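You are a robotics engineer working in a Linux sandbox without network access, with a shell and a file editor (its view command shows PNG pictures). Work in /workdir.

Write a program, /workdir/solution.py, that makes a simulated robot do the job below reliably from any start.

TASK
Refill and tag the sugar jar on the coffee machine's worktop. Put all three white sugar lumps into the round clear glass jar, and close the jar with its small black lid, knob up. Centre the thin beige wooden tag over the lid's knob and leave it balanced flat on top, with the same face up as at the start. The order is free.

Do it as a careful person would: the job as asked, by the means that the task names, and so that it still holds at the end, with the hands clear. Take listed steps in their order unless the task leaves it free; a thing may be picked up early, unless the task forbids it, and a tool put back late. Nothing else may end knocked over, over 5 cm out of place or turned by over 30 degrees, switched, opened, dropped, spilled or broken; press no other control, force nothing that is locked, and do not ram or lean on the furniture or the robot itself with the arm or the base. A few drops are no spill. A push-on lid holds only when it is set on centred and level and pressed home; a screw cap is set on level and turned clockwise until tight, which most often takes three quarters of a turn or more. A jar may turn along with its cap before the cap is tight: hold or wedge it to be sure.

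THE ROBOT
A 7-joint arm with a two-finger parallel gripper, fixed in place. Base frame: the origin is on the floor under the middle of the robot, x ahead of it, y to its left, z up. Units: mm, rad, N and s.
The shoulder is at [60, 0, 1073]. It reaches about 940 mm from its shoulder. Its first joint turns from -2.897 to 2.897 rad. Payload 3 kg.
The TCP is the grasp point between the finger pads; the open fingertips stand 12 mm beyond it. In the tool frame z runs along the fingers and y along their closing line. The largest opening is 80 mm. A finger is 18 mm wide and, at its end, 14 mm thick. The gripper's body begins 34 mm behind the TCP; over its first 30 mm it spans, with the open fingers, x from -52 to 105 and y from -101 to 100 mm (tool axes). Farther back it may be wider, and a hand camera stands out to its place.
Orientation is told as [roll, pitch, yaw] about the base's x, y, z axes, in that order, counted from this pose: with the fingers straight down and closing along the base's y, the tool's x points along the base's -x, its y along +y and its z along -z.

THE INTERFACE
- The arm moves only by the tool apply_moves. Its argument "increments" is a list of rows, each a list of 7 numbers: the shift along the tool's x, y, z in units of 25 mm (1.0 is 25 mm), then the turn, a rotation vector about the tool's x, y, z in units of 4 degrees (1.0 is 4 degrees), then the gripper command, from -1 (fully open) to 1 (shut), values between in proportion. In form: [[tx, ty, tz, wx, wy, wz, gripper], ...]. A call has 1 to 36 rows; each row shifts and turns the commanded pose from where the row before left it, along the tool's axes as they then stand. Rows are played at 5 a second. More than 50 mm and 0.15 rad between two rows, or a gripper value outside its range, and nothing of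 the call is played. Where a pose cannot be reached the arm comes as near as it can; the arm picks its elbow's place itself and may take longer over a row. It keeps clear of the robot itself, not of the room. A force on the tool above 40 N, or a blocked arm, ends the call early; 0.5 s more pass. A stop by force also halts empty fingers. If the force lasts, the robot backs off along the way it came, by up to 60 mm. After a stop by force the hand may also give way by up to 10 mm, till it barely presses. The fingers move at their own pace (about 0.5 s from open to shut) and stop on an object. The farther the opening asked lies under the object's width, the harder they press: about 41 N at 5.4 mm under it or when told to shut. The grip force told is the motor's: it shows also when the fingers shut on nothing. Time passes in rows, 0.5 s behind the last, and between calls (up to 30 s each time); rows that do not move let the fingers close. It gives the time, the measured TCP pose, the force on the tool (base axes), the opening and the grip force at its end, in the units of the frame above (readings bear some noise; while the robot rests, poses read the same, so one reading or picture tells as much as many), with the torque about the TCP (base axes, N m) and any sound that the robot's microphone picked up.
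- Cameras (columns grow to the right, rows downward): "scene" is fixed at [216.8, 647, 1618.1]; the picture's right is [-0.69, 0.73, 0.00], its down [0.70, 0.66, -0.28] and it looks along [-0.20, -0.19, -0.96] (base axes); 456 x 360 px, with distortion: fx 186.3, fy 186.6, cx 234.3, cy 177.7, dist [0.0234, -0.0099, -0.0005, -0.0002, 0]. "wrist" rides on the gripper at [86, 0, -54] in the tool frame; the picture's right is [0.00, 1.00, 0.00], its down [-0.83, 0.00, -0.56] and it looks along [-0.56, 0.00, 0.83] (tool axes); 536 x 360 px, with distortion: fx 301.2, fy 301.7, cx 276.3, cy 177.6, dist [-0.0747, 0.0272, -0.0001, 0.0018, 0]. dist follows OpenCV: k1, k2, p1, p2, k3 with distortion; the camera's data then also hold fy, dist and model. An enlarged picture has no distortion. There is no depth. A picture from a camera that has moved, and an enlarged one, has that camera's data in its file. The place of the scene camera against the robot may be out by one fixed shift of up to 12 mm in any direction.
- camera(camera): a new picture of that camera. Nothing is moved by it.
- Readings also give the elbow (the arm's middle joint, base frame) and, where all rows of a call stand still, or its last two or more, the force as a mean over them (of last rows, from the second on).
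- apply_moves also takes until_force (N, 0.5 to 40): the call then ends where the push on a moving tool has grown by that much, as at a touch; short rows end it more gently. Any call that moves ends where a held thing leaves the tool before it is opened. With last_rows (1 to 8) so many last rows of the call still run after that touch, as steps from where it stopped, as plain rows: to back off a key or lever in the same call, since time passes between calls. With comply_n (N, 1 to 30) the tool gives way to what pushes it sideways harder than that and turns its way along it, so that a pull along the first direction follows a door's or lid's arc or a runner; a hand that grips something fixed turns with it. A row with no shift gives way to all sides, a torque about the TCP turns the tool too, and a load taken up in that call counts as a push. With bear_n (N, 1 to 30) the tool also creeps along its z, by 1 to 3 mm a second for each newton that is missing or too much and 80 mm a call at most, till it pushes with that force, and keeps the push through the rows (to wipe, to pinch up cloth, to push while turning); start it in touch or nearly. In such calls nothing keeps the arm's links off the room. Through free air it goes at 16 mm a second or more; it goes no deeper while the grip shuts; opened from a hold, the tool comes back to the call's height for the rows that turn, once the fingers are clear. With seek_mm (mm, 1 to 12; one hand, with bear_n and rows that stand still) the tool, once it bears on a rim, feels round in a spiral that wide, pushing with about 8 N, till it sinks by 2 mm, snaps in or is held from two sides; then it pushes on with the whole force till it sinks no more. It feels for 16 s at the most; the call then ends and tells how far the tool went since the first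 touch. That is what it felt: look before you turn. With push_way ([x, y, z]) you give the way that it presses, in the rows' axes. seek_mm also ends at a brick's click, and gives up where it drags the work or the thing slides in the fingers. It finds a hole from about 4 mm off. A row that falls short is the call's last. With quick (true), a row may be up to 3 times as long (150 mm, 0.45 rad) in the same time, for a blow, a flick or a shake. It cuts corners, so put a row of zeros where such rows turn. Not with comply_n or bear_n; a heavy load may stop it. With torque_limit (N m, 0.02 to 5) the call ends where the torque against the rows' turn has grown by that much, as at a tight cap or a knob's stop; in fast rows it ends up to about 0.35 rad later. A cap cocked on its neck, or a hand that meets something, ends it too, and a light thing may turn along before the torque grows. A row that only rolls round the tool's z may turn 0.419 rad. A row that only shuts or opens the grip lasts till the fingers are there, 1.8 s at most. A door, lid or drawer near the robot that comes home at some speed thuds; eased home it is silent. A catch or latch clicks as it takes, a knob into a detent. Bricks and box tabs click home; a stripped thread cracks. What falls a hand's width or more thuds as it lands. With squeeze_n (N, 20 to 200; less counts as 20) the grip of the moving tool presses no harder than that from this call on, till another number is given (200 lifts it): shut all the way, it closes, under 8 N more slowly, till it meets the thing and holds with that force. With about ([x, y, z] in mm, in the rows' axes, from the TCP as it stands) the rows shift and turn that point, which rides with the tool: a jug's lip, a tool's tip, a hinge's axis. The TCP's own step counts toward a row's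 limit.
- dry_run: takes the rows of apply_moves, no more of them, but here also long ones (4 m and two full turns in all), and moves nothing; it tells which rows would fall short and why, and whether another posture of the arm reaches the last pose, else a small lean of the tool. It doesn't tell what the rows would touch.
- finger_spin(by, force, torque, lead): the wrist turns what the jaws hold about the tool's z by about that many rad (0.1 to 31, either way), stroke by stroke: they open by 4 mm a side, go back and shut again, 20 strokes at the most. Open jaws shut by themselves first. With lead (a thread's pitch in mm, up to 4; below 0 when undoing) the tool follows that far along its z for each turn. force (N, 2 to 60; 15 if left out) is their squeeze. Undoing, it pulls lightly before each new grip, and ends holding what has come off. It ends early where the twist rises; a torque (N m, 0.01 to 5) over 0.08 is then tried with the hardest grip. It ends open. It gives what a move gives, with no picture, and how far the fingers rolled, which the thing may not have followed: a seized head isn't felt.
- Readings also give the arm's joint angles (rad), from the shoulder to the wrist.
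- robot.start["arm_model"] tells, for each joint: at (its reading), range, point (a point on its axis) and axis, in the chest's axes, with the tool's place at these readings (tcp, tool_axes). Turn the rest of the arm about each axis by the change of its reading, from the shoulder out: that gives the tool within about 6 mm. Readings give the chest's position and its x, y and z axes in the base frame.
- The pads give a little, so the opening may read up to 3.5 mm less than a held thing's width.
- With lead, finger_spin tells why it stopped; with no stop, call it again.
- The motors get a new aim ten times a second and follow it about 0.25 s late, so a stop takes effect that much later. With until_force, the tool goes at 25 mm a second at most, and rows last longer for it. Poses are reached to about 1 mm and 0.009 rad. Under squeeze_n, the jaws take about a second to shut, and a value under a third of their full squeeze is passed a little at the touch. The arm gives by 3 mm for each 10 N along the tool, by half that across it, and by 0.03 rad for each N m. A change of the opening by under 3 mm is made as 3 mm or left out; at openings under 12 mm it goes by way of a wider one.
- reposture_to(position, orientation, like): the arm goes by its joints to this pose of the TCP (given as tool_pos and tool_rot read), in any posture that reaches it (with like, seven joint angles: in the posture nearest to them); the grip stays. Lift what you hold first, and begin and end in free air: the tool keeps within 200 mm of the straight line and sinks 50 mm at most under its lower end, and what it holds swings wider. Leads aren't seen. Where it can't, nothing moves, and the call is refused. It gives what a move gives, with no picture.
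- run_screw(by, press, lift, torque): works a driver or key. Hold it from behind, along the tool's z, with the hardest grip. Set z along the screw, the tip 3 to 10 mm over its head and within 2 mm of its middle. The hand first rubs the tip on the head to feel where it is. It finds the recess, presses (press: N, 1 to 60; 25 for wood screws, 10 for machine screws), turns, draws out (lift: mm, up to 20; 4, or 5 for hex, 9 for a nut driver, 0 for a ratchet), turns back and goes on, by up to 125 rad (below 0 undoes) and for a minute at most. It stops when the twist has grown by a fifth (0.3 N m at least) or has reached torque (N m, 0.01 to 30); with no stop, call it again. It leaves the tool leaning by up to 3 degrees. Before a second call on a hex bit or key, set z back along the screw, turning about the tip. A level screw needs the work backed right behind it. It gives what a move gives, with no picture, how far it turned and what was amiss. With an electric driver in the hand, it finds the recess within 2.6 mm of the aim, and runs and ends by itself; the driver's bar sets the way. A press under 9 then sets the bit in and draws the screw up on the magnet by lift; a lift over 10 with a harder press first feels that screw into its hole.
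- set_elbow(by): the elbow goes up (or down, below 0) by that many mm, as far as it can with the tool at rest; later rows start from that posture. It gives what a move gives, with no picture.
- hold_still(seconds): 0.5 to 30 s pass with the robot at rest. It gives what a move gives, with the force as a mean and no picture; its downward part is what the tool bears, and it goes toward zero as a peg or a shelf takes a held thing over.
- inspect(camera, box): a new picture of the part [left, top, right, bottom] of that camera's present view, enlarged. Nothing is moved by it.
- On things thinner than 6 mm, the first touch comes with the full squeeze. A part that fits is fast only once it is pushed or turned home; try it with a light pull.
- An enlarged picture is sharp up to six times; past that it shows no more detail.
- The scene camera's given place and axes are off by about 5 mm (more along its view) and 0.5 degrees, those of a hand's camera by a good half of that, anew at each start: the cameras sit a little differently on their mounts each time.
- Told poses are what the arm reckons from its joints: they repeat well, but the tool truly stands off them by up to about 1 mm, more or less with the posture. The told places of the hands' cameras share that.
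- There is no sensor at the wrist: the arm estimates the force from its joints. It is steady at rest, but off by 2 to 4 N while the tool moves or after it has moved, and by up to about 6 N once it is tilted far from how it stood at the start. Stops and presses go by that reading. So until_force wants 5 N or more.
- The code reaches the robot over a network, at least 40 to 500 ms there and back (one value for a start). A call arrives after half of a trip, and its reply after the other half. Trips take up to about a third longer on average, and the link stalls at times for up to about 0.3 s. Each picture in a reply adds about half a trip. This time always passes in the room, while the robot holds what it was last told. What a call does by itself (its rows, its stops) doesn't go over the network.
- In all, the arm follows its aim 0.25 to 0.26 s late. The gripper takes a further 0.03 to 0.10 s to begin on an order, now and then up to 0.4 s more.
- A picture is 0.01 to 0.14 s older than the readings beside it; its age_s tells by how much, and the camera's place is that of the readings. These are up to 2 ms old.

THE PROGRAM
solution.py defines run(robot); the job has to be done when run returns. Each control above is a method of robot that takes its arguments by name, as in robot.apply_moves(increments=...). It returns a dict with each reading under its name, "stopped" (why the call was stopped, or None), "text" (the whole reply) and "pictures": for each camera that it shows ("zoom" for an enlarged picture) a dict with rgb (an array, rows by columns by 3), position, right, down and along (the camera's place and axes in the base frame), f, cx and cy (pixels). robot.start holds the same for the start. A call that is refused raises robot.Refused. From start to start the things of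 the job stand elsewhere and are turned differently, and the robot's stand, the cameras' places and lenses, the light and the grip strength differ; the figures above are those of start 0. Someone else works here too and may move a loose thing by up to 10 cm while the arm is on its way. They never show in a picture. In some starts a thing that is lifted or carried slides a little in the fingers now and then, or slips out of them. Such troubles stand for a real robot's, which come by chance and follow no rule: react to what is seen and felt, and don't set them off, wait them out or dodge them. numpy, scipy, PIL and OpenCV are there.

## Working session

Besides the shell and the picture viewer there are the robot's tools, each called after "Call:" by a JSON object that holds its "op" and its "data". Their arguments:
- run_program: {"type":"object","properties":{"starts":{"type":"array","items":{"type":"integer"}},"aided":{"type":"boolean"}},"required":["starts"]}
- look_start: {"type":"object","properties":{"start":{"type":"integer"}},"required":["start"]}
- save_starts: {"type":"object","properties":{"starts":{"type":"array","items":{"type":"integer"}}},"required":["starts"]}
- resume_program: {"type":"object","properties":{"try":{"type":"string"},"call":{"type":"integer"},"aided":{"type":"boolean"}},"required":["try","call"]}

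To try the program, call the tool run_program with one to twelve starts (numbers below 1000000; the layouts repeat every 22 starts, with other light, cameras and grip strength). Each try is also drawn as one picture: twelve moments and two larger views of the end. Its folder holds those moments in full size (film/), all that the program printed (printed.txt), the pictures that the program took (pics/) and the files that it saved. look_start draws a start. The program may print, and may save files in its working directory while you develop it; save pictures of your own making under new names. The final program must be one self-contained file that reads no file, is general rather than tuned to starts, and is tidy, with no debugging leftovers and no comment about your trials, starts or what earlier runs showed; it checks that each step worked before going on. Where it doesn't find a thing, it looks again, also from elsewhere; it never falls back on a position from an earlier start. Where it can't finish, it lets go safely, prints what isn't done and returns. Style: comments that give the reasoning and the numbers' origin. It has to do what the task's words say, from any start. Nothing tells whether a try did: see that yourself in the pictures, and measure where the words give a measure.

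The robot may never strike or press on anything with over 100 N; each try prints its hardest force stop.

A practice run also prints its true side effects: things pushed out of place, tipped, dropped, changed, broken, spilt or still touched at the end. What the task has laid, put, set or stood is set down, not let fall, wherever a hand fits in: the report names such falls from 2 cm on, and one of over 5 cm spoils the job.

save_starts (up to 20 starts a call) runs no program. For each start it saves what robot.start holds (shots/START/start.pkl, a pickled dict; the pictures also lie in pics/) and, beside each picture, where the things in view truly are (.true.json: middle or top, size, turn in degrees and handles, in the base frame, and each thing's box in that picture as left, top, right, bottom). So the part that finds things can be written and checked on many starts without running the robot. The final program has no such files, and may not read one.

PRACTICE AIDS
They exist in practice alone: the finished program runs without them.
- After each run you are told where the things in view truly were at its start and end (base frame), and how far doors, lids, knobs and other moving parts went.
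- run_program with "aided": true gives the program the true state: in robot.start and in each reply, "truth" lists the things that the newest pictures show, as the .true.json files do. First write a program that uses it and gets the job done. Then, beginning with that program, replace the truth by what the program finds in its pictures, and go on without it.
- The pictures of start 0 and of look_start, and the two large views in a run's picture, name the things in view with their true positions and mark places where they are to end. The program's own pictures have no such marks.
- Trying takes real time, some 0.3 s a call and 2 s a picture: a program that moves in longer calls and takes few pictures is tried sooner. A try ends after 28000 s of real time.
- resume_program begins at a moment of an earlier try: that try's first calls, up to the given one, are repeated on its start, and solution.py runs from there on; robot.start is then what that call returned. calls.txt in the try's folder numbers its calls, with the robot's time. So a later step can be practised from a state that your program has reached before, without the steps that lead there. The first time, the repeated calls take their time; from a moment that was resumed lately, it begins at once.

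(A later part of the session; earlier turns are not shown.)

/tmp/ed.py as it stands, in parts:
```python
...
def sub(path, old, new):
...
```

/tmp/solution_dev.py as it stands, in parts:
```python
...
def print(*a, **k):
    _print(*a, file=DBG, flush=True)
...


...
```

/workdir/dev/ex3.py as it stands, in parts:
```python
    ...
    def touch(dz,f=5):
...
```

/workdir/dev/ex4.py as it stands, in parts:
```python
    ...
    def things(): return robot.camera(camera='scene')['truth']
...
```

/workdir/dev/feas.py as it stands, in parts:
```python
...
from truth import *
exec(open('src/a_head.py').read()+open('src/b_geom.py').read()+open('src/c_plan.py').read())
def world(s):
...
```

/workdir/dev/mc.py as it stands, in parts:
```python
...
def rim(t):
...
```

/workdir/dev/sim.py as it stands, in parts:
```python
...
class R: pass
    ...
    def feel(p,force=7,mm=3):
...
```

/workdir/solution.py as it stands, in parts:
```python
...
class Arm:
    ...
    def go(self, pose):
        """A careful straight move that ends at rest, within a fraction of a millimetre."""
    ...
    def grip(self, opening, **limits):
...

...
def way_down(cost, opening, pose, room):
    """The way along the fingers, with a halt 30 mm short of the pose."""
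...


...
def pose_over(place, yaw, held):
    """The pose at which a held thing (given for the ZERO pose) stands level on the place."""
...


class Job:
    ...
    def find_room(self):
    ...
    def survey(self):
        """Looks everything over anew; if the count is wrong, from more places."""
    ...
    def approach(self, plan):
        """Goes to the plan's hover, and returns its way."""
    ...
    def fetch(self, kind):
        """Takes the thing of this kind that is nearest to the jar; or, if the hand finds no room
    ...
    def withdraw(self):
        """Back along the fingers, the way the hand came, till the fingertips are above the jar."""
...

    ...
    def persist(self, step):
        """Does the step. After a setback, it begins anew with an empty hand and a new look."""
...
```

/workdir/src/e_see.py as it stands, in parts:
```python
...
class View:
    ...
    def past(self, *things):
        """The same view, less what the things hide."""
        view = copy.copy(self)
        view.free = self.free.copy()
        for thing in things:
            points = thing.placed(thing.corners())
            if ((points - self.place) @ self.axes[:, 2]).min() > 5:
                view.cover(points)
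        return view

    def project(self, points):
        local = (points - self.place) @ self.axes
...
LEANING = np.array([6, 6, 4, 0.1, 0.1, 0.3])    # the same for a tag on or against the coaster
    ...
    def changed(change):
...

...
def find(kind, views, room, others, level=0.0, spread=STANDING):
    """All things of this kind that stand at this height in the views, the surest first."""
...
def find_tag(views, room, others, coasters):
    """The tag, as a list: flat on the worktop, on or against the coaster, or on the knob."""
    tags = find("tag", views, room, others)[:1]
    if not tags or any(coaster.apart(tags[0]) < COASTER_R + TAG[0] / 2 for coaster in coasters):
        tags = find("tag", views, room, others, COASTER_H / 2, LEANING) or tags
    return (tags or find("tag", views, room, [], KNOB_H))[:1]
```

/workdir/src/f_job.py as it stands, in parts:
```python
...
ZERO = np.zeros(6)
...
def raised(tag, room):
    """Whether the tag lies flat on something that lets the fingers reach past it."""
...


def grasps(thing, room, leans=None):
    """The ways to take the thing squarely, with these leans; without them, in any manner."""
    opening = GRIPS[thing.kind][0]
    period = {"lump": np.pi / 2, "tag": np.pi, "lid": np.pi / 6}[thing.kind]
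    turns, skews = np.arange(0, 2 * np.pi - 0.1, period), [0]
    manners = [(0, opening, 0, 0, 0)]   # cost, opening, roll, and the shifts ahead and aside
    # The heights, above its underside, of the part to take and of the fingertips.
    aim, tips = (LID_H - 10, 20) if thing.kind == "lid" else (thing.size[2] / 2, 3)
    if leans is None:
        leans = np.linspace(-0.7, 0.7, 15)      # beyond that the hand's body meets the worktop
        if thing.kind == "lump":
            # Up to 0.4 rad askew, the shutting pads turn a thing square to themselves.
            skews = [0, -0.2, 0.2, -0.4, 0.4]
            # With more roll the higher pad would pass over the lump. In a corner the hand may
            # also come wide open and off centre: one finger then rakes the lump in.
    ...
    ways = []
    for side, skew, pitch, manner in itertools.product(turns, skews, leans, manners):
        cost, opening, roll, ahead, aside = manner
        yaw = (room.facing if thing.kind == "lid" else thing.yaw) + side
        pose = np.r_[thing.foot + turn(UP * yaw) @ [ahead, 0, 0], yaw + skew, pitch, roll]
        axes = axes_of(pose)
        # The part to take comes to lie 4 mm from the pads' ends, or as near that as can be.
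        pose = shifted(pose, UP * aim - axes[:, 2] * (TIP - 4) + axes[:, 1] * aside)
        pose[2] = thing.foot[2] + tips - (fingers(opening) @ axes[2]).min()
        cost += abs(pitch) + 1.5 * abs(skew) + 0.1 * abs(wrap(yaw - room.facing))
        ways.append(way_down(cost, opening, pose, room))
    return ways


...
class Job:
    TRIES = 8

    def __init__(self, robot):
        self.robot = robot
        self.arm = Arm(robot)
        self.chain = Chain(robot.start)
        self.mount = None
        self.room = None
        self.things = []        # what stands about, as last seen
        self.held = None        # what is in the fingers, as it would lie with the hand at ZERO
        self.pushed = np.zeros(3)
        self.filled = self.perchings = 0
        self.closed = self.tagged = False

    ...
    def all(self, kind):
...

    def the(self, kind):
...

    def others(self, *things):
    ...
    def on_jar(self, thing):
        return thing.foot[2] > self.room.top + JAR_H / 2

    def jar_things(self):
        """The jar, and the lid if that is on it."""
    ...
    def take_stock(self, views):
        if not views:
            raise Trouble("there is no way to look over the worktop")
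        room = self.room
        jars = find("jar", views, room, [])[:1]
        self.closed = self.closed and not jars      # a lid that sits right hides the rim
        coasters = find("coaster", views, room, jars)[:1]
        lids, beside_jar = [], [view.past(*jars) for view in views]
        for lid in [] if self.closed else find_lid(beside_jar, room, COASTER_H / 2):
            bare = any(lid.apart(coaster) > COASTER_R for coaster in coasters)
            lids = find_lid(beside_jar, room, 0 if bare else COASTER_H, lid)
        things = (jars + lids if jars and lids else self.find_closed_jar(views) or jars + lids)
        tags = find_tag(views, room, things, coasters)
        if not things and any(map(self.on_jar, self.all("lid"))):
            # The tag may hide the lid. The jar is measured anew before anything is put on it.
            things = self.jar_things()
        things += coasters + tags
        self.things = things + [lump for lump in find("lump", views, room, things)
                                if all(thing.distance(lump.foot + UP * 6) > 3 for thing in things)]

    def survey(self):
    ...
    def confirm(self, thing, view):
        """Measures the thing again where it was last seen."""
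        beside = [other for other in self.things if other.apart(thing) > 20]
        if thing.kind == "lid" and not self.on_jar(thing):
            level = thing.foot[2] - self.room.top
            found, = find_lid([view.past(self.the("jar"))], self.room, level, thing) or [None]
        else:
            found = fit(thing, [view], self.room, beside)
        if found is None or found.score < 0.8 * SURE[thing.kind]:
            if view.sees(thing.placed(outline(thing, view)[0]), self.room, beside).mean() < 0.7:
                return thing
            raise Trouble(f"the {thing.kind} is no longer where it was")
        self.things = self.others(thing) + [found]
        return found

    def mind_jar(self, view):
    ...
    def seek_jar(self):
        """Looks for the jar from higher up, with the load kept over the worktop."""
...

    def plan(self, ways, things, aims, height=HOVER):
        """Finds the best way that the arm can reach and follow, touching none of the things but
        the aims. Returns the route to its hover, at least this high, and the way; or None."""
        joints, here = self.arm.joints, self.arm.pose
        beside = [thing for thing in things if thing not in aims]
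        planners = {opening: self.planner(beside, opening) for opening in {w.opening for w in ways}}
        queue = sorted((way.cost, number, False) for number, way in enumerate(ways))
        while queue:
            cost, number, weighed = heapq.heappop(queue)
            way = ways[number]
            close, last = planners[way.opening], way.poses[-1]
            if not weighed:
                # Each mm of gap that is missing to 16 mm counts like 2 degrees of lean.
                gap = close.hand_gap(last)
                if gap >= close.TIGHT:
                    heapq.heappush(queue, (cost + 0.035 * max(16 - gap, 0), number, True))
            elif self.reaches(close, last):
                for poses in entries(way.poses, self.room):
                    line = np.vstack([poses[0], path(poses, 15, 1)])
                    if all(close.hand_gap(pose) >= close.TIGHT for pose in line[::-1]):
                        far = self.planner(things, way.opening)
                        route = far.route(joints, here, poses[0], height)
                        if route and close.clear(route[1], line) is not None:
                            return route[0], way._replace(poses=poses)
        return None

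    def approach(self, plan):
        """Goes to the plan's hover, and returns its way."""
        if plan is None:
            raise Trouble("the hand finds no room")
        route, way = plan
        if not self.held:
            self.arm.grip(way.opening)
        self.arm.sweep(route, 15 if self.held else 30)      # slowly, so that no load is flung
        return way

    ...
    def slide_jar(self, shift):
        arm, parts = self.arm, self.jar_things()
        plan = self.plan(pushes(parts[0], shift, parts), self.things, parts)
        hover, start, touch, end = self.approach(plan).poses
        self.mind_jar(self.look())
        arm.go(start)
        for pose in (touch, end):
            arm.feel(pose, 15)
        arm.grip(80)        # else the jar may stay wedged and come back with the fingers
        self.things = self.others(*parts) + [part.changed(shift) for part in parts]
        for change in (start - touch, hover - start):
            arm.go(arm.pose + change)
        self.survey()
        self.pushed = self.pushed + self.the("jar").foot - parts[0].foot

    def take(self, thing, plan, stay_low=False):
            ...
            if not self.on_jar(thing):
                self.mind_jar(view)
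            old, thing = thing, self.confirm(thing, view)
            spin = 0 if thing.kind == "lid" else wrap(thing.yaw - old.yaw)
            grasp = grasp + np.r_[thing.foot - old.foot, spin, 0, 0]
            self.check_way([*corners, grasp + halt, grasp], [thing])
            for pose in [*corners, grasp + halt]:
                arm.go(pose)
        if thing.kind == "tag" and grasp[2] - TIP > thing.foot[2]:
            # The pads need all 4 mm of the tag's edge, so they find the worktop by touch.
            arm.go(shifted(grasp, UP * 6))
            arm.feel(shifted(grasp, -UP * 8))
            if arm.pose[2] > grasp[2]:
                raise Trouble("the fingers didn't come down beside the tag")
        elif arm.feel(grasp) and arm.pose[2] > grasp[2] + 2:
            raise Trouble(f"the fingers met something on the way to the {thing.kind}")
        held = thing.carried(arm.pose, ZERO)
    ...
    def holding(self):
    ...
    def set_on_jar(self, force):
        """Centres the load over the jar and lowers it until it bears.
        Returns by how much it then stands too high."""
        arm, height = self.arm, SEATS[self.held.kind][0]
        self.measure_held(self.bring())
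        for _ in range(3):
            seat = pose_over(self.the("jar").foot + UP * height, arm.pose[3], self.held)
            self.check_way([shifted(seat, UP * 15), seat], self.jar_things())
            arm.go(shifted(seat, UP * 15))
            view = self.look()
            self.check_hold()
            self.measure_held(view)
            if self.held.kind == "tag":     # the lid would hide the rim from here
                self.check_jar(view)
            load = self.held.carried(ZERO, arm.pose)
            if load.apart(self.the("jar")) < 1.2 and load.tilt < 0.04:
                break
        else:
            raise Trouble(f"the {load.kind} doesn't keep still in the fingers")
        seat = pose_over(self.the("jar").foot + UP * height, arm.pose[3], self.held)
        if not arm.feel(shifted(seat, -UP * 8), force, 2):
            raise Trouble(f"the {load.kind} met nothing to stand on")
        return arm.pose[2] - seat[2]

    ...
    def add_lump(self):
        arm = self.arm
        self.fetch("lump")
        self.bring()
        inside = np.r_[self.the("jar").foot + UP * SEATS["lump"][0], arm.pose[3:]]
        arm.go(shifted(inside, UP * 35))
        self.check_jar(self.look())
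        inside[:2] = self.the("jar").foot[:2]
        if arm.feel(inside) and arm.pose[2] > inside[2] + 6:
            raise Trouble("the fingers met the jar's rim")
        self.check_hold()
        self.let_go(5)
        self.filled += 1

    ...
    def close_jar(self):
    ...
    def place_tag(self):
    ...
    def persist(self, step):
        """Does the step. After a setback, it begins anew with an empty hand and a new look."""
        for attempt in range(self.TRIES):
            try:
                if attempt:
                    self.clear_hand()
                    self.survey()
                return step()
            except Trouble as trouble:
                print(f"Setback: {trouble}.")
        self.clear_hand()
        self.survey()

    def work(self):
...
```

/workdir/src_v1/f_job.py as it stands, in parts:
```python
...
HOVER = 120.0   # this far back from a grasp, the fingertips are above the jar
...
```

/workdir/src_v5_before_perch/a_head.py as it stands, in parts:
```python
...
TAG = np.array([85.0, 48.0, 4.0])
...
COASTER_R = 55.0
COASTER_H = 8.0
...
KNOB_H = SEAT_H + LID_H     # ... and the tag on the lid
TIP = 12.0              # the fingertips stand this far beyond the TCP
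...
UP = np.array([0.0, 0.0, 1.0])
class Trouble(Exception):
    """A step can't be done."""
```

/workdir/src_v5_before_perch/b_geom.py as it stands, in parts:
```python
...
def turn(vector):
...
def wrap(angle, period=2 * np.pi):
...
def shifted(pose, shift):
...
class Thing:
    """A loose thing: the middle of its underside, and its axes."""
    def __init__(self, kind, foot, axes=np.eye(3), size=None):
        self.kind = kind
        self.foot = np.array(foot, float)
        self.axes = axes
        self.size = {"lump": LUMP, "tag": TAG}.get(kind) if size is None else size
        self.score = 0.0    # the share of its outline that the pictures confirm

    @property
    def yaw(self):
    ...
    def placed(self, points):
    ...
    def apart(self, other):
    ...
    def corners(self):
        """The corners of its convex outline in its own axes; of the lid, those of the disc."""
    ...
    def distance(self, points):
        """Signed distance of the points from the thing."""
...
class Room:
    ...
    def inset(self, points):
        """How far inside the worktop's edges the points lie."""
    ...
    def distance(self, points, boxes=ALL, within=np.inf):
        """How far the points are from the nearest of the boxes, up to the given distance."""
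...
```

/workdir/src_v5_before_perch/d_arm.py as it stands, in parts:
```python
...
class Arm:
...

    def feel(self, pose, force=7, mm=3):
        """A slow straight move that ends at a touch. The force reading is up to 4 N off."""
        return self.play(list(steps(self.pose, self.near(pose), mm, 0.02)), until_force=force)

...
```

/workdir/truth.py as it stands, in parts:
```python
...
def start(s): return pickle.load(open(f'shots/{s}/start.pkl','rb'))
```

```bash
cd /workdir && for d in runs/018_start*; do echo -n "$d: "; grep "TRUTH in hand" $d/dbg.txt | awk '{gsub(/\[|\]/," "); printf "%s(%s,%s t%s) ", $4,$5,$7,$9}'; echo; done; grep -v "   match" runs/018_start61/dbg.txt | cut -c1-190 | sed -n '38,80p'
```

```text
runs/018_start44: lump(0.2,16.3 t0) lump(0.6,15.9 t0) lump(1.1,17.4 t5) lump(1.1,18.2 t5) lump(0.2,16.1 t1) lump(0.7,15.7 t1) lid(0.1,33. t1) lid(0.2,32.6 t1) tag(-0.3,13.2 t0) tag(14.,7.8 t0) tag(14.1,7.7 t0) 
runs/018_start45: lump(1.3,21.3 t12) lump(1.1,22.1 t12) lid(0.4,32.3 t0) lid(0.1,31.6 t0) tag(1.,11.8 t0) tag(14.7,5.7 t0) tag(14.4,6.5 t0) 
runs/018_start47: lump(1.2,15.6 t0) lump(1.6,15.2 t0) lump(0.6,15.2 t0) lump(1.3,15.4 t0) lump(1.5,16.1 t1) lump(1.1,16.6 t1) lid(0.9,32.5 t0) lid(0.8,32.7 t0) tag(0.2,13.1 t1) tag(15.7,7.4 t0) tag(15.8,7.6 t0) 
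runs/018_start48: lump(-2.,17.2 t6) lump(-2.1,16.8 t6) lump(0.8,15.1 t0) lump(1.4,15.3 t0) lump(0.,18.6 t12) lump(0.,18.8 t12) lid(1.1,32.7 t0) lid(1.1,33.6 t0) tag(0.1,12.7 t0) tag(15.9,8.1 t0) tag(15.4,7.2 t0) 
runs/018_start50: lump(0.3,15.4 t0) lump(-0.2,15.8 t0) lump(-0.5,16. t0) lump(-0.1,15.5 t0) lump(-3.1,25.4 t24) lump(-2.5,25.5 t24) lid(-1.1,33.3 t0) lid(-0.5,33.8 t0) tag(-0.4,13.3 t0) tag(13.3,7.7 t0) tag(13.,8.4 t1) 
runs/018_start53: lump(1.,17.8 t8) lump(1.4,19.2 t8) lump(0.5,17. t3) lump(0.3,16.7 t3) lid(1.9,34.1 t1) lid(1.6,34.8 t1) tag(1.5,12.3 t0) tag(3.1,15. t1) tag(14.9,11.2 t0) tag(14.2,11.5 t1) 
runs/018_start54: lump(0.3,18.9 t12) lump(-0.,19.8 t12) lump(-0.8,18.2 t12) lump(-0.8,18.5 t12) lump(0.9,14.5 t0) lump(0.5,14.4 t0) lid(0.1,32.1 t0) lid(0.3,32. t0) tag(0.4,11.7 t0) tag(2.,9.9 t3) tag(1.5,8.5 t1) tag(15.4,8.1 t1) tag(15.8,7.6 t0) 
runs/018_start55: lump(0.9,16.4 t6) lump(0.2,16.8 t6) lump(0.2,22.1 t18) lump(0.2,22.4 t18) lump(1.4,16.8 t0) lump(1.4,17.5 t0) lid(1.1,32. t0) lid(0.9,32. t0) tag(-0.6,13.4 t0) tag(15.4,11.5 t3) tag(14.9,8.9 t0) 
runs/018_start60: lump(0.,14.9 t0) lump(-0.,15.3 t0) lump(0.2,15.5 t1) lump(0.3,15.8 t1) lump(-0.2,13.7 t0) lump(0.1,14. t0) lid(-0.9,32.8 t0) lid(-0.3,32.3 t0) tag(2.4,11.7 t0) tag(14.,7.4 t0) tag(14.5,6.9 t1) 
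runs/018_start61: lump(-0.5,17.1 t6) lump(0.1,16.8 t6) lump(0.4,14.9 t0) lump(0.8,15.9 t0) lump(0.1,18.9 t0) lump(-0.5,18.9 t0) lid(0.5,33.7 t0) lid(-0.2,33.5 t0) tag(2.4,13. t0) tag(1.3,15.8 t4) tag(15.9,12.7 t4) tag(15.5,10. t1) 
runs/018_start64: lump(1.3,17.1 t6) lump(0.3,16.5 t6) lump(0.8,15.8 t0) lump(0.8,15.9 t0) lump(-1.3,15.8 t0) lump(-0.9,16.3 t0) lid(0.5,31.8 t0) lid(0.1,31.8 t0) tag(1.5,13.1 t0) tag(14.7,6.8 t1) tag(14.6,7.3 t1) 
runs/018_start72: lump(0.6,15.5 t1) lump(0.6,15.3 t1) lump(0.1,14.5 t0) lump(-0.1,14.5 t0) lump(-2.3,23.1 t18) lump(-2.1,22.8 t18) lid(-0.1,32.3 t0) lid(-0.5,32. t0) tag(0.5,12.3 t0) tag(15.5,7.4 t0) tag(15.7,7.6 t0) 
[164|36|324s] confirm: lid[261.    1.1   8. ] y45 t0.0 s1.39 err[ 0.1 -0.3  0.3] truetilt 0
[171|36|336s] take: lid w 17.2
[173|36|346s] approach: [-232.6 -107.5  121.1] [0.  0.2 0.2] open 36 q3 0.55
  TRUTH in hand: lid [ 0.5 -0.5 33.7] tilt 0 w 17.2 (look 37)
[175|37|347s] measure_jar: True jar[-232.5 -107.1    0. ] y-0 t0.0 s1.00 err[-0.8  0.1  0.3] truetilt 0
[175|37|347s] measure_held: [-0.4  0.  32.1] tilt 0.3 s0.00 err[0.3 1.  1.6] truetilt 0
  TRUTH in hand: lid [-0.2  0.1 33.5] tilt 0 w 17.2 (look 38)
[181|38|355s] measure_held: [-0.4  0.  32.1] tilt 0.3 s0.00 err[0.3 0.1 1.4] truetilt 0
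  [182] stop: stopped in row 12: the force on the tool changed by as much as was ask [217.5, 619.9, 1036.8] w 17.2 []
[182|38|359s] set_on_jar: 0.4
  TRUTH new place: lid [-232.6 -107.3   88.7] tilt 0 (look 39)
[187|39|365s] measure_jar: True lid[-232.9 -108.3   89. ] y45 t0.0 s0.77 err[-0.9 -0.4  0.3] truetilt 0
[189|39|371s] approach: [149.1 -25.6  15. ] [-9.4  0.   0. ] open 62 q3 0.28
[191|40|372s] confirm: tag[148.9 -25.    0. ] y81 t0.0 s1.00 err[-0.5 -0.2  0.3] truetilt 0
[201|41|389s] confirm: tag[149.2 -24.6   0. ] y81 t0.0 s1.00 err[ 0.1 -0.2  0.3] truetilt 0
  [208] stop: stopped in row 5: the force on the tool changed by as much as was aske [545.7, 408.1, 927.4] w 62.0 []
  [210] stop: stopped in row 11: the held thing left the tool; the commanded pose is [495.3, 357.7, 950.6] w 35.3 []
Setback: the arm stopped in row 11: the held thing left the tool; the commanded pose is now the measured one.
  TRUTH new place: tag [149.2 -96.6  -0.3] tilt 0 (look 42)
[221|44|422s] take_stock: jar[-232.9 -108.4    0. ] y45 t0.0 s0.00; lid[-232.9 -108.4   89. ] y45 t0.0 s0.95; coaster[260.7   1.1  -0. ] y0 t0.0 s0.88; tag[148.6 -97.5   0. ] y81 t0.0 s0.83
reposture [1.02, -0.5, 0.0, 2.18, 0.0, 1.45, 0.1] [0.958, -0.476, 0.049, 2.183, 0.023, 1.435, 0.218] [-0.1  0.   0.   0.   0.   0. ] None
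[227|45|443s] approach: [148.6 -97.5  15. ] [170.7   0.    0. ] open 62 q3 -0.37
[229|46|444s] confirm: tag[148.6 -97.2   0. ] y81 t0.0 s0.95 err[-0.8  0.1  0.3] truetilt 0
  TRUTH new place: tag [ 237.6 -115.5   -0.3] tilt 0 (look 47)
Setback: the tag is no longer where it was.
[246|50|477s] take_stock: jar[-232.9 -108.3    0. ] y45 t0.0 s0.00; lid[-232.9 -108.3   89. ] y45 t0.0 s0.93; coaster[260.5   1.2  -0. ] y0 t0.0 s0.85; tag[ 237.3 -116.1    0. ] y83 t0.0 s0.
[248|50|494s] approach: [ 237.3 -116.1   15. ] [173.4   0.    0. ] open 62 q3 -0.38
[250|51|495s] confirm: tag[ 237.  -116.3    0. ] y85 t0.0 s0.95 err[-1.  -0.2  0.3] truetilt 0
[256|52|505s] confirm: tag[ 236.9 -117.4    0. ] y84 t0.0 s0.66 err[-1.8 -0.8  0.3] truetilt 0
  [265] stop: stopped in row 5: the force on the tool changed by as much as was aske [542.4, 279.9, 927.4] w 61.7 []
[267|52|520s] take: tag w 47.2
[268|52|521s] approach: [251.4 -44.9  20.1] [168.8  -0.1   0. ] open 62 q3 -0.41
  TRUTH in hand: tag [ 2.4  0.1 13. ] tilt 0 w 47.2 (look 53)
[270|53|522s] measure_held: [ 1.8 -0.  11.8] tilt 0.7 s0.00 err[-0.5 -0.3  1.2] truetilt 0
[270|53|522s] confirm: coaster[261.4   1.6  -0. ] y0 t0.0 s0.63
  [275] stop: stopped in row 7: the force on the tool changed by as much as was aske [603.9, 320.4, 935.6] w 47.2 []
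[279|53|542s] approach: [249.7 -58.3  15. ] [168.8   0.    0. ] open 56 q3 -0.35
  TRUTH new place: tag [253.  -43.3   7.7] tilt 0 (look 54)
[281|54|543s] confirm: tag[252.5 -44.1   8. ] y79 t0.0 s0.99 err[-0.9 -0.1  0.3] truetilt 0
[287|55|552s] confirm: tag[252.3 -44.8   8. ] y79 t0.0 s0.85 err[-1.5 -0.5  0.3] truetilt 0
  [294] stop: stopped in row 9: the held thing left the tool; the commanded pose is  [592.9, 311.9, 1027.8] w 31.4 []
Setback: the arm stopped in row 9: the held thing left the tool; the commanded pose is now the measured one.
[305|58|584s] take_stock: jar[-232.9 -108.3    0. ] y45 t0.0 s0.00; lid[-232.9 -108.3   89. ] y45 t0.0 s0.95; coaster[260.5   0.8  -0. ] y0 t0.0 s0.77; tag[251.6 -44.1  10.1] y78 t3.8 s0.98
```

```bash
cd /workdir && cp -r src src_v6 && cat /tmp/ed.py && cat > /tmp/e1.py <<'E'
exec(open('/tmp/ed.py').read())
J='src/f_job.py'
sub('src/b_geom.py','''        self.score = 0.0    # the share of its outline that the pictures confirm
''','''        self.score = 0.0    # the share of its outline that the pictures confirm
        self.close = False  # whether it was measured from close by
''')
sub('src/d_arm.py','''    def feel(self, pose, force=7, mm=3):
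        """A slow straight move that ends at a touch. The force reading is up to 4 N off."""
''','''    def feel(self, pose, force=7, mm=2):
        """A slow straight move that ends at a touch. The force reading is up to 4 N off."""
''')
sub(J,"if not arm.feel(shifted(seat, -UP * 8), force, 2):","if not arm.feel(shifted(seat, -UP * 8), force):")
sub(J,"            arm.feel(pose, 15)\n","            arm.feel(pose, 15, 3)\n")
sub(J,"if arm.feel(inside) and","if arm.feel(inside, 7, 3) and")
sub(J,'''def grasps(thing, room, leans=None):''','''def ground(thing, room):
    """The height of what the thing stands on; for a tag that leans, that of the worktop."""
    return room.top if thing.kind == "tag" and not raised(thing, room) else thing.foot[2]


def grasps(thing, room, leans=None):''')
sub(J,"    # The heights, above its underside, of the part to take and of the fingertips.","    # The heights, above the ground, of the part to take and of the fingertips.")
sub(J,"pose[2] = thing.foot[2] + tips -","pose[2] = ground(thing, room) + tips -")
sub(J,"grasp[2] - TIP > thing.foot[2]:","grasp[2] - TIP > ground(thing, self.room):")
sub(J,"    TRIES = 8\n","    TRIES = 12\n")
sub(J,'''        self.pushed = np.zeros(3)
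''','''        self.goal = ZERO        # where the latest way ends ...
        self.spoilt = []        # ... and where those ended that led to a setback
        self.pushed = np.zeros(3)
''')
sub(J,'''        self.things = things + [lump for lump in find("lump", views, room, things)
                                if all(thing.distance(lump.foot + UP * 6) > 3 for thing in things)]
''','''        lumps = [lump for lump in find("lump", views, room, things)
                 if all(thing.distance(lump.foot + UP * 6) > 3 for thing in things)]
        # From afar a lump's turn is up to 0.15 rad off, so a close measurement is kept.
        known = [lump for lump in self.all("lump") if lump.close]
        self.things = things + [next((old for old in known if old.apart(lump) < 3), lump)
                                for lump in lumps]
''')
sub(J,'''        self.things = self.others(thing) + [found]
        return found
''','''        found.close = True
        self.things = self.others(thing) + [found]
        return found
''')
sub(J,'''    def plan(self, ways, things, aims, height=HOVER):''','''    def doubt(self, way):
        """How often a like way has led to a setback: glare or a tight spot would do so again."""
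        return sum(np.linalg.norm(change[:3]) < 30 and abs(wrap(change[3])) < 0.5
                   for change in (way.poses[-1] - pose for pose in self.spoilt))

    def plan(self, ways, things, aims, height=HOVER):''')
sub(J,'''        queue = sorted((way.cost, number, False) for number, way in enumerate(ways))
''','''        queue = sorted((way.cost + self.doubt(way), number, False)
                       for number, way in enumerate(ways))
''')
sub(J,'''        route, way = plan
        if not self.held:''','''        route, way = plan
        self.goal = way.poses[-1]
        if not self.held:''')
sub(J,'''                return view
            self.seek_jar()''','''                return view
            self.spoilt.append(self.goal)
            self.seek_jar()''')
sub(J,'''                print(f"Setback: {trouble}.")
''','''                print(f"Setback: {trouble}.")
                if self.holding() or not self.held:     # a slip is no fault of the way
                    self.spoilt.append(self.goal)
''')
sub('src/e_see.py','''    tags = find("tag", views, room, others)[:1]
    if not tags or any(coaster.apart(tags[0]) < COASTER_R + TAG[0] / 2 for coaster in coasters):
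        tags = find("tag", views, room, others, COASTER_H / 2, LEANING) or tags
    return (tags or find("tag", views, room, [], KNOB_H))[:1]
''','''    def near_coaster(tags, mm):
        return tags and any(coaster.apart(tags[0]) < mm for coaster in coasters)

    tags = find("tag", views, room, others)
    if not tags or near_coaster(tags, COASTER_R + TAG[0] / 2):
        tags = find("tag", views, room, others, COASTER_H / 2, LEANING) or tags
    if near_coaster(tags, COASTER_R - 2):   # with its middle inside the rim, it lies flat
        tags = find("tag", views, room, others, COASTER_H) or tags
    return (tags or find("tag", views, room, [], KNOB_H))[:1]
''')
E
python3 /tmp/e1.py && ./mk.sh && cat dev/sim.py && cat dev/mc.py
```

```text
import re
def sub(path, old, new):
    s = open(path).read(); assert s.count(old) == 1, (path, s.count(old), old[:60]); open(path, 'w').write(s.replace(old, new))
# kinematic dry run of the whole job with true places instead of pictures
exec(open('dev/lib.py').read())
class R: pass
def dry(s,move=None,verbose=False):
    room,T=world(s); r=R(); r.start=start(s); j=Job(r); j.room=room; arm=j.arm; log=[]
    if move: move(room,T)
    W=list(T); j.things=list(T)
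    def jump(corners):
        tr=j.chain.follow(arm.joints,path([arm.pose,*corners],20,.15))
        if tr is None: raise Trouble('SIM joints')
        p=corners[-1]
        arm.reading=dict(arm.reading,**{'joint angles':tr[-1],'tool_pos':p[:3],'tool_rot':[-p[5],p[4],wrap(p[3])]})
    arm.sweep=lambda c,mm=0: jump(c); arm.rest=lambda: None; j.look=lambda: None
    def feel(p,force=7,mm=3):
        if force in (10,6): p=shifted(p,UP*8)
        if force==7 and j.held and j.held.kind!='lump': p=backed(p,10) if mm==3 and sys._getframe(1).f_code.co_name=='lay' else p
        if force==7 and not j.held and arm.opening>60 and arm.opening<75 and sys._getframe(1).f_code.co_name=='take': p=shifted(p,UP*5)
        if force==15:
            log.append(f'PUSH {room.local(j.the("jar").foot)[:2].round()}')
        jump([arm.near(p)]); return force in (10,6)
    arm.feel=feel
    def grip(o,**k):
        arm.asked=o; arm.reading=dict(arm.reading,gripper_width=o if o else {30:15,80:15,36:17,62:47,72:47,56:47}[round(arm.opening)])
    arm.grip=grip
    j.past_load=lambda v: v; j.take_stock=lambda v: None; j.confirm=lambda t,v: (setattr(t,'score',1),t)[1]; j.mind_jar=lambda v: None; j.measure_jar=lambda v: True; j.check_jar=lambda v: None; j.measure_held=lambda v: None
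    ap=j.approach
    def approach(pl):
        w=ap(pl); p=w.poses[-1]; sl=len(w.poses)>3 and w.opening!=75
        log.append(f"{'>' if j.held else {30:'L',80:'RAKE',36:'lid',62:'tag',75:'push',72:'TAG',56:'deep'}[w.opening]}{'/'*int(sl)}{np.degrees([wrap(p[3]-room.facing),p[4],p[5]]).round().astype(int).tolist()}".replace(' ','').replace(',0]',']')); return w
    def reposture(like):
        q=j.chain.follow(np.array(like),[arm.pose]); log.append('RE' if q else 'REFAIL')
        if q: arm.reading=dict(arm.reading,**{'joint angles':q[0]})
    arm.reposture=reposture
    j.approach=approach
    pd=j.put_down
    def put_down():
        h=j.held; g=arm.grip; log.append('draw')
        def gr(o,**k): g(o)
        arm.grip=gr
        try: pd()
        finally: arm.grip=g
    j.put_down=put_down
    t0=time.time(); n=len(j.look_round(LOOKOUTS)); ok=True
    try: j.fill_jar(); j.put_jar_back(); j.close_jar(); j.place_tag(); log.append('end h %.0f'%room.local(arm.pose[:3])[2])
    except Trouble as e: log.append('FAIL '+str(e)); ok=False
    if verbose or not ok: print(s,n,' '.join(log),f'{time.time()-t0:.0f}s',flush=True)
    return ok,j
if __name__=='__main__':
    for s in [int(x) for x in sys.argv[1:]] or range(22): dry(s,verbose=True)
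import sys; A=sys.argv[1:]; sys.argv=sys.argv[:1]; __name__='x'
exec(open('dev/sim.py').read())
def rim(t):
    if t.kind=='jar': return t.placed(circle(JAR_R,2))
    if t.kind=='lid': return t.placed(circle(LID_R,2))
    x,y,_=t.size/2; return t.placed(box_skin((-x,x),(-y,y),(2,2.1),8))
def free(room,t,T,gap):
    p=rim(t)
    return room.inset(p).min()>(gap-5) and room.distance(p).min()>gap and all(o.distance(p).min()>gap and t.distance(o.foot+UP*2)>0 for o in T)
def scenario(s,mode,kind,rng):
    """displace one thing; lumps are gone when lid or tag are concerned"""
    def move(room,T):
        jar=[t for t in T if t.kind=='jar'][0]
        if kind in('lid','tag'): T[:]=[t for t in T if t.kind!='lump']
        c=[t for t in T if t.kind==kind]; t=c[rng.integers(len(c))]; T.remove(t)
        if kind=='lump' and s==6: T[:]=[t for t in T if t.kind!='lump']
        for _ in range(999):
            a=turn(UP*rng.uniform(0,7))[:,0]
            if mode=='moved': n=t.changed(a*rng.uniform(40,100)); gap=10
            else: n=Thing(kind,jar.foot+a*rng.uniform(55,150),turn(UP*rng.uniform(0,7))); gap=1
            n.foot[2]=room.top
            if free(room,n,T,gap): break
        else: n=t
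        T.append(n); move.info=f'{kind} at {room.local(n.foot)[:2].round()} yaw {np.degrees(wrap(n.yaw-room.yaw,np.pi)):.0f} jar {room.local(jar.foot)[:2].round()} base {room.local(np.array([60,0,915.]))[:2].round()}'
    return move
if A:
  for case in A[2:]:
    mode,kind=case.split(':'); bad=n=0; t0=time.time()
    for k in range(int(A[1])):
        s=k%22
        if s==6 and kind=='jar': continue
        mv=scenario(s,mode,kind,np.random.default_rng(k))
        if A[0]=='direct': Job.plan_push=lambda *a: (_ for _ in ()).throw(Trouble('needs room'))
        import io,contextlib; f=io.StringIO()
        with contextlib.redirect_stdout(f): ok,j=dry(s,mv,verbose=True)
        n+=1; bad+=not ok
        if not ok or 'PUSH' in f.getvalue() or 'draw' in f.getvalue(): print('  ',k,mv.info,'|',f.getvalue().strip()[-90:],flush=True)
    print(case,bad,'of',n,f'{time.time()-t0:.0f}s',flush=True)
```

```bash
cd /workdir && cat > /tmp/e2.py <<'E'
exec(open('/tmp/ed.py').read())
sub('src/f_job.py','''                return thing
            raise Trouble(f"the {thing.kind} is no longer''','''                return thing
            thing.close = False
            raise Trouble(f"the {thing.kind} is no longer''')
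sub('dev/sim.py',"def feel(p,force=7,mm=3):","def feel(p,force=7,mm=2):")
sub('dev/sim.py',"if mm==3 and sys","if sys")
sub('dev/sim.py',"j.close_jar(); j.place_tag()","j.close_jar(); getattr(move,'late',lambda *a:0)(room,j); j.place_tag()")
sub('dev/mc.py','''    def move(room,T):
''','''    if mode=='lean':
        def move(room,T): T[:]=[t for t in T if t.kind!='lump']
        def late(room,j):
            c=j.the('coaster'); j.things=j.others(j.the('tag'))
            while True:
                a=turn(UP*(room.yaw+rng.uniform(-np.pi-.5,-1.2)))[:,0]; r=rng.uniform(20,100)
                yaw=np.arctan2(a[1],a[0])+rng.normal()*0.7
                t=Thing('tag',c.foot+a*r,turn(UP*yaw)); far=((t.placed(t.corners())-c.foot)@a).max()
                if r<55: t.foot[2]+=8
                elif c.distance(rim(t)).min()<0:
                    s=8/(far-55); t=t.changed(UP*s*(far-r),np.cross(UP,a)*s)
                if room.inset(rim(t)).min()>0 and room.distance(rim(t)).min()>1: break
            j.things.append(t); move.info=f'r {r:.0f} bearing {np.degrees(wrap(np.arctan2(a[1],a[0])-room.yaw)):.0f} skew {np.degrees(wrap(yaw-np.arctan2(a[1],a[0]),np.pi)):.0f} tilt {np.degrees(t.tilt):.0f}'
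        move.late=late; move.info=''; return move
    def move(room,T):
''')
E
python3 /tmp/e2.py && ./mk.sh && (timeout 550 python3 dev/mc.py all 66 lean:tag > /tmp/mc1.txt 2>&1 & timeout 550 python3 dev/sim.py > /tmp/sim.txt 2>&1; wait); cut -c1-200 /tmp/mc1.txt; grep -c "end h" /tmp/sim.txt; grep FAIL /tmp/sim.txt
```

```text
   0 r 42 bearing -120 skew 26 tilt 0 |  6 lid[0,0] >[0,0] TAG[-4,0] draw >[0,0] tag[0,0] >[115,0] deep[115,0] >[0,0] end h 365 3s
   3 r 39 bearing 163 skew 17 tilt 0 | 6 lid[0,0] >[0,0] TAG[-90,0] draw >[0,0] tag[0,0] >[127,0] deep[127,0] >[0,0] end h 365 1s
   4 r 61 bearing -77 skew 67 tilt 10 | id[0,0] >[0,0] TAG[57,0] draw >[0,7,-7] tag[22,0] >[120,0] deep[120,0] >[0,0] end h 365 1s
   6 r 47 bearing -133 skew 78 tilt 0 | ,-9] >[-45,-9] TAG[34,-6] draw >[0,-6] tag[0,0] >[149,0] deep[149,0] >[-68,0] end h 365 6s
   9 r 43 bearing -87 skew -66 tilt 0 | [0,-9] >[0,-9] TAG[-63,0] draw >[0,0] tag[0,0] >[115,0] deep[115,9] >[-135,9] end h 365 4s
   10 r 37 bearing -75 skew -31 tilt 0 | id[0,0] >[0,0] TAG[-16,0] draw >[0,0] RE tag[0,0] >[120,0] deep[120,0] >[0,0] end h 365 2s
   11 r 60 bearing 169 skew 49 tilt 9 | [0,0] >[0,0] TAG[-51,0] draw >[0,6,-7] tag[179,0] >[153,0] deep[153,0] >[0,0] end h 365 1s
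   14 r 49 bearing -92 skew -63 tilt 0 | 6 lid[0,0] >[0,0] TAG[-66,0] draw >[0,0] tag[0,0] >[115,0] deep[115,0] >[0,0] end h 365 2s
   15 r 85 bearing -112 skew -57 tilt 6 | 0,0] >[-45,0] TAG[-79,0] draw >[0,3,5] tag[0,0] >[115,0] deep[115,0] >[-45,0] end h 365 2s
   16 r 54 bearing -129 skew 42 tilt 0 | 6 6 lid[0,0] >[0,0] TAG[2,0] draw >[0,0] tag[0,0] >[115,0] deep[115,0] >[0,0] end h 365 2s
   17 r 33 bearing -90 skew -22 tilt 0 | 6 lid[0,0] >[0,0] TAG[-22,0] draw >[0,0] tag[0,0] >[115,0] deep[115,0] >[0,0] end h 365 2s
   20 r 57 bearing -169 skew 56 tilt 10 | d[0,0] >[0,0] TAG[-34,0] draw >[0,7,-7] tag[11,0] >[120,0] deep[120,0] >[0,0] end h 365 2s
   21 r 68 bearing -99 skew -72 tilt 9 | ,0] >[-22,0] TAG[-58,0] draw >[0,6,7] tag[158,0] >[115,0] deep[115,0] >[22,0] end h 365 3s
   22 r 36 bearing -157 skew -52 tilt 0 | lid[0,0] >[0,0] TAG[60,0] draw >[0,0] RE tag[0,0] >[115,0] deep[115,0] >[0,0] end h 365 3s
   24 r 52 bearing -162 skew -47 tilt 0 | RE lid[0,0] >[0,0] TAG[61,0] draw >[0,0] tag[0,0] >[115,0] deep[115,0] >[0,0] end h 365 2s
   25 r 20 bearing 174 skew -21 tilt 0 |  6 lid[0,0] >[0,0] TAG[63,0] draw >[0,0] tag[0,0] >[127,0] deep[127,0] >[0,0] end h 365 2s
   26 r 39 bearing -140 skew 46 tilt 0 |  5 lid[0,0] >[0,0] TAG[-4,0] draw >[0,0] tag[0,0] >[120,0] deep[120,0] >[0,0] end h 365 2s
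   27 r 45 bearing -111 skew 39 tilt 0 |  5 lid[0,0] >[0,0] TAG[18,0] draw >[0,0] tag[0,0] >[120,0] deep[120,0] >[0,0] end h 365 2s
   29 r 61 bearing 158 skew -7 tilt 9 | id[0,0] >[0,0] TAG[62,0] draw >[0,-9,-1] tag[0,0] >[120,0] deep[120,0] >[0,0] end h 365 2s
   30 r 54 bearing -176 skew -39 tilt 0 | id[0,0] >[-68,0] TAG[55,0] draw >[0,0] tag[0,0] >[115,0] deep[115,0] >[-68,0] end h 365 2s
   31 r 25 bearing -82 skew 24 tilt 0 | d[0,-9] >[0,-9] TAG[32,0] draw >[0,0] tag[0,0] >[115,0] deep[115,9] >[-135,9] end h 365 2s
   33 r 65 bearing -147 skew 24 tilt 8 | [0,0] >[0,0] TAG[-33,0] draw >[0,7,-3] tag[180,0] >[153,0] deep[153,0] >[0,0] end h 365 1s
   34 r 90 bearing 152 skew -77 tilt 0 | 0] >[0,0] RE TAG[-3,-17] draw >[0,-17] tag[-11,0] >[115,0] deep[115,0] >[0,0] end h 365 2s
   35 r 57 bearing -161 skew 46 tilt 9 | d[0,0] >[0,0] TAG[-25,0] draw >[0,6,-7] tag[-1,0] >[120,0] deep[120,0] >[0,0] end h 365 2s
   37 r 73 bearing -110 skew -53 tilt 7 | 0,0] >[-45,0] TAG[-73,0] draw >[0,4,6] tag[0,0] >[115,0] deep[115,0] >[-45,0] end h 365 2s
   38 r 40 bearing -141 skew 30 tilt 0 | 6 lid[0,0] >[0,0] TAG[-20,0] draw >[0,0] tag[0,0] >[115,0] deep[115,0] >[0,0] end h 365 2s
   40 r 75 bearing -107 skew -30 tilt 7 | d[0,0] >[0,0] TAG[-36,0] draw >[0,6,2] tag[169,0] >[120,0] deep[120,0] >[0,0] end h 365 2s
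   42 r 55 bearing -100 skew 30 tilt 9 | id[0,0] >[0,0] TAG[20,0] draw >[0,8,-5] tag[-1,0] >[120,0] deep[120,0] >[0,0] end h 365 2s
   43 r 24 bearing -117 skew -23 tilt 0 | id[0,0] >[-22,0] TAG[-51,0] draw >[0,0] tag[0,0] >[115,0] deep[115,0] >[22,0] end h 365 3s
   44 r 41 bearing 168 skew 13 tilt 0 | 6 lid[0,0] >[0,0] TAG[-88,0] draw >[0,0] tag[0,0] >[115,0] deep[115,0] >[0,0] end h 365 3s
   46 r 26 bearing -82 skew -11 tilt 0 | RE lid[0,0] >[0,0] TAG[-3,0] draw >[0,0] tag[0,0] >[115,0] deep[115,0] >[0,0] end h 365 2s
   47 r 80 bearing -105 skew -76 tilt 8 | 0,0] >[0,0] TAG[112,0] draw >[0,-5,-6] tag[157,0] >[127,0] deep[127,0] >[0,0] end h 365 2s
   50 r 87 bearing -98 skew 27 tilt 6 | 6 5 lid[0,-9] >[-45,-9] tag[-162,0] >[154,-5,3] FAIL SIM joints 3s
   53 r 78 bearing 153 skew 36 tilt 6 | ] >[0,-9] TAG[87,-6] draw >[0,-12,3] tag[11,0] >[115,0] deep[115,9] >[-135,9] end h 365 6s
   54 r 61 bearing -178 skew 50 tilt 9 | ,0] >[0,0] TAG[-37,0] draw >[0,6,-7] RE tag[-1,0] >[120,0] deep[120,0] >[0,0] end h 365 2s
   56 r 21 bearing -107 skew 72 tilt 0 | lid[0,0] >[0,0] RE TAG[55,0] draw >[0,0] tag[0,0] >[115,0] deep[115,0] >[0,0] end h 365 2s
   57 r 57 bearing -113 skew 62 tilt 11 | id[0,0] >[0,0] TAG[17,0] draw >[0,8,-7] tag[22,0] >[120,0] deep[120,0] >[0,0] end h 365 1s
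   58 r 90 bearing -165 skew -85 tilt 0 |  lid[0,0] >[0,0] TAG[43,0] draw >[0,0] tag[157,0] >[115,0] deep[115,0] >[0,0] end h 365 1s
   59 r 86 bearing -126 skew 77 tilt 0 | d[0,0] >[-45,0] TAG[18,0] draw >[0,0] tag[23,0] >[115,0] deep[115,0] >[-45,0] end h 365 2s
   60 r 22 bearing -163 skew 33 tilt 0 | 6 lid[0,0] >[0,0] TAG[-41,0] draw >[0,0] tag[0,0] >[115,0] deep[115,0] >[0,0] end h 365 2s
   63 r 99 bearing -130 skew -67 tilt 0 |  6 lid[0,0] >[0,0] TAG[73,0] draw >[0,0] tag[0,0] >[115,0] deep[115,0] >[0,0] end h 365 2s
   64 r 62 bearing -77 skew -58 tilt 9 | d[0,0] >[0,0] TAG[-33,0] draw >[0,6,7] tag[169,0] >[120,0] deep[120,0] >[0,0] end h 365 1s
   65 r 61 bearing 158 skew 50 tilt 9 | 0] >[-22,0] TAG/[-73,0] draw >[0,7,-6] tag[11,0] >[115,0] deep[115,0] >[22,0] end h 365 2s
lean:tag 1 of 66 129s
22
```

```bash
cd /workdir && cat dev/exp_perch.py; cat mk.sh
```

```text
# experiment: gather pictures of the tag on and against the coaster
def work(self):
    self.find_room(); self.persist(self.close_jar)
    conf = self.confirm
    def confirm(thing, view):
        try: return conf(thing, view)
        except Trouble as e: print('confirm failed', e); return thing
    self.confirm = confirm
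    self.persist(lambda: self.perch(self.the('tag')))
    print('PERCHED'); self.look_round(LOOKOUTS[:3])
    self.place_tag()
    print('AGAIN')
    tag = self.the('tag'); self.take(tag, self.plan_grasp(tag, self.things))
    k = int(abs(self.robot.start['joint angles'][0]) * 1000) % 4
    r, skew = [(60, 0), (70, 0.6), (62, 1.5), (15, 0.5)][k]
    c = self.the('coaster'); b = self.room.facing + 2.1
    pose = pose_over(c.foot + turn(UP * b) @ [r, 0, 16], b + skew - np.pi * (skew > 1), self.held)
    way = self.approach(self.plan([way_down(0, 62, pose, self.room)], self.things, [c]))
    self.arm.go(pose); self.arm.grip(70); self.held = None; print('LEANING', r, skew)
    self.arm.go(way.poses[1]); self.look(); self.arm.sweep([way.poses[0]]); self.look(); self.look_round(LOOKOUTS)
Job.work = work
#!/bin/bash
cd /workdir; if [ "$1" = final ]; then cat src/*.py > solution.py; else cat src/*.py dev/aid.py > solution.py; fi; python3 -m py_compile solution.py
```

```bash
cd /workdir && cat > dev/exp_lean.py <<'E'

# experiment: lay the tag askew on the coaster's edge, then let the job's own code recover
def work(self):
    self.find_room(); self.persist(self.close_jar)
    rng = np.random.default_rng(int(abs(self.robot.start['joint angles'][0]) * 1e3 + self.robot.start['tool_pos'][0]))
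    for rep in range(2):
        def setup():
            if not self.all('tag'): self.survey()
            self.fetch('tag')
            c = self.the('coaster')
            while True:
                r, skew, b = rng.uniform(25, 85), rng.uniform(-1.5, 1.5), self.room.yaw + rng.uniform(-3.1, -1.5)
                poses = [pose_over(c.foot + turn(UP * b) @ [r, 0, 17], b + skew + k * np.pi, self.held) for k in (0, 1)]
                plan = self.plan([way_down(0, 62, p, self.room) for p in poses], self.things, [c])
                if plan: break
            way = self.approach(plan)
            self.arm.go(way.poses[-1]); self.arm.grip(70); self.held = None; print('LEANING', r, np.degrees(skew))
            self.withdraw(); self.survey()
        self.persist(setup)
    self.persist(self.place_tag)
Job.work = work
E
cat src/*.py dev/aid.py dev/exp_lean.py > solution.py && python3 -m py_compile solution.py
```

```text
(no output)
```

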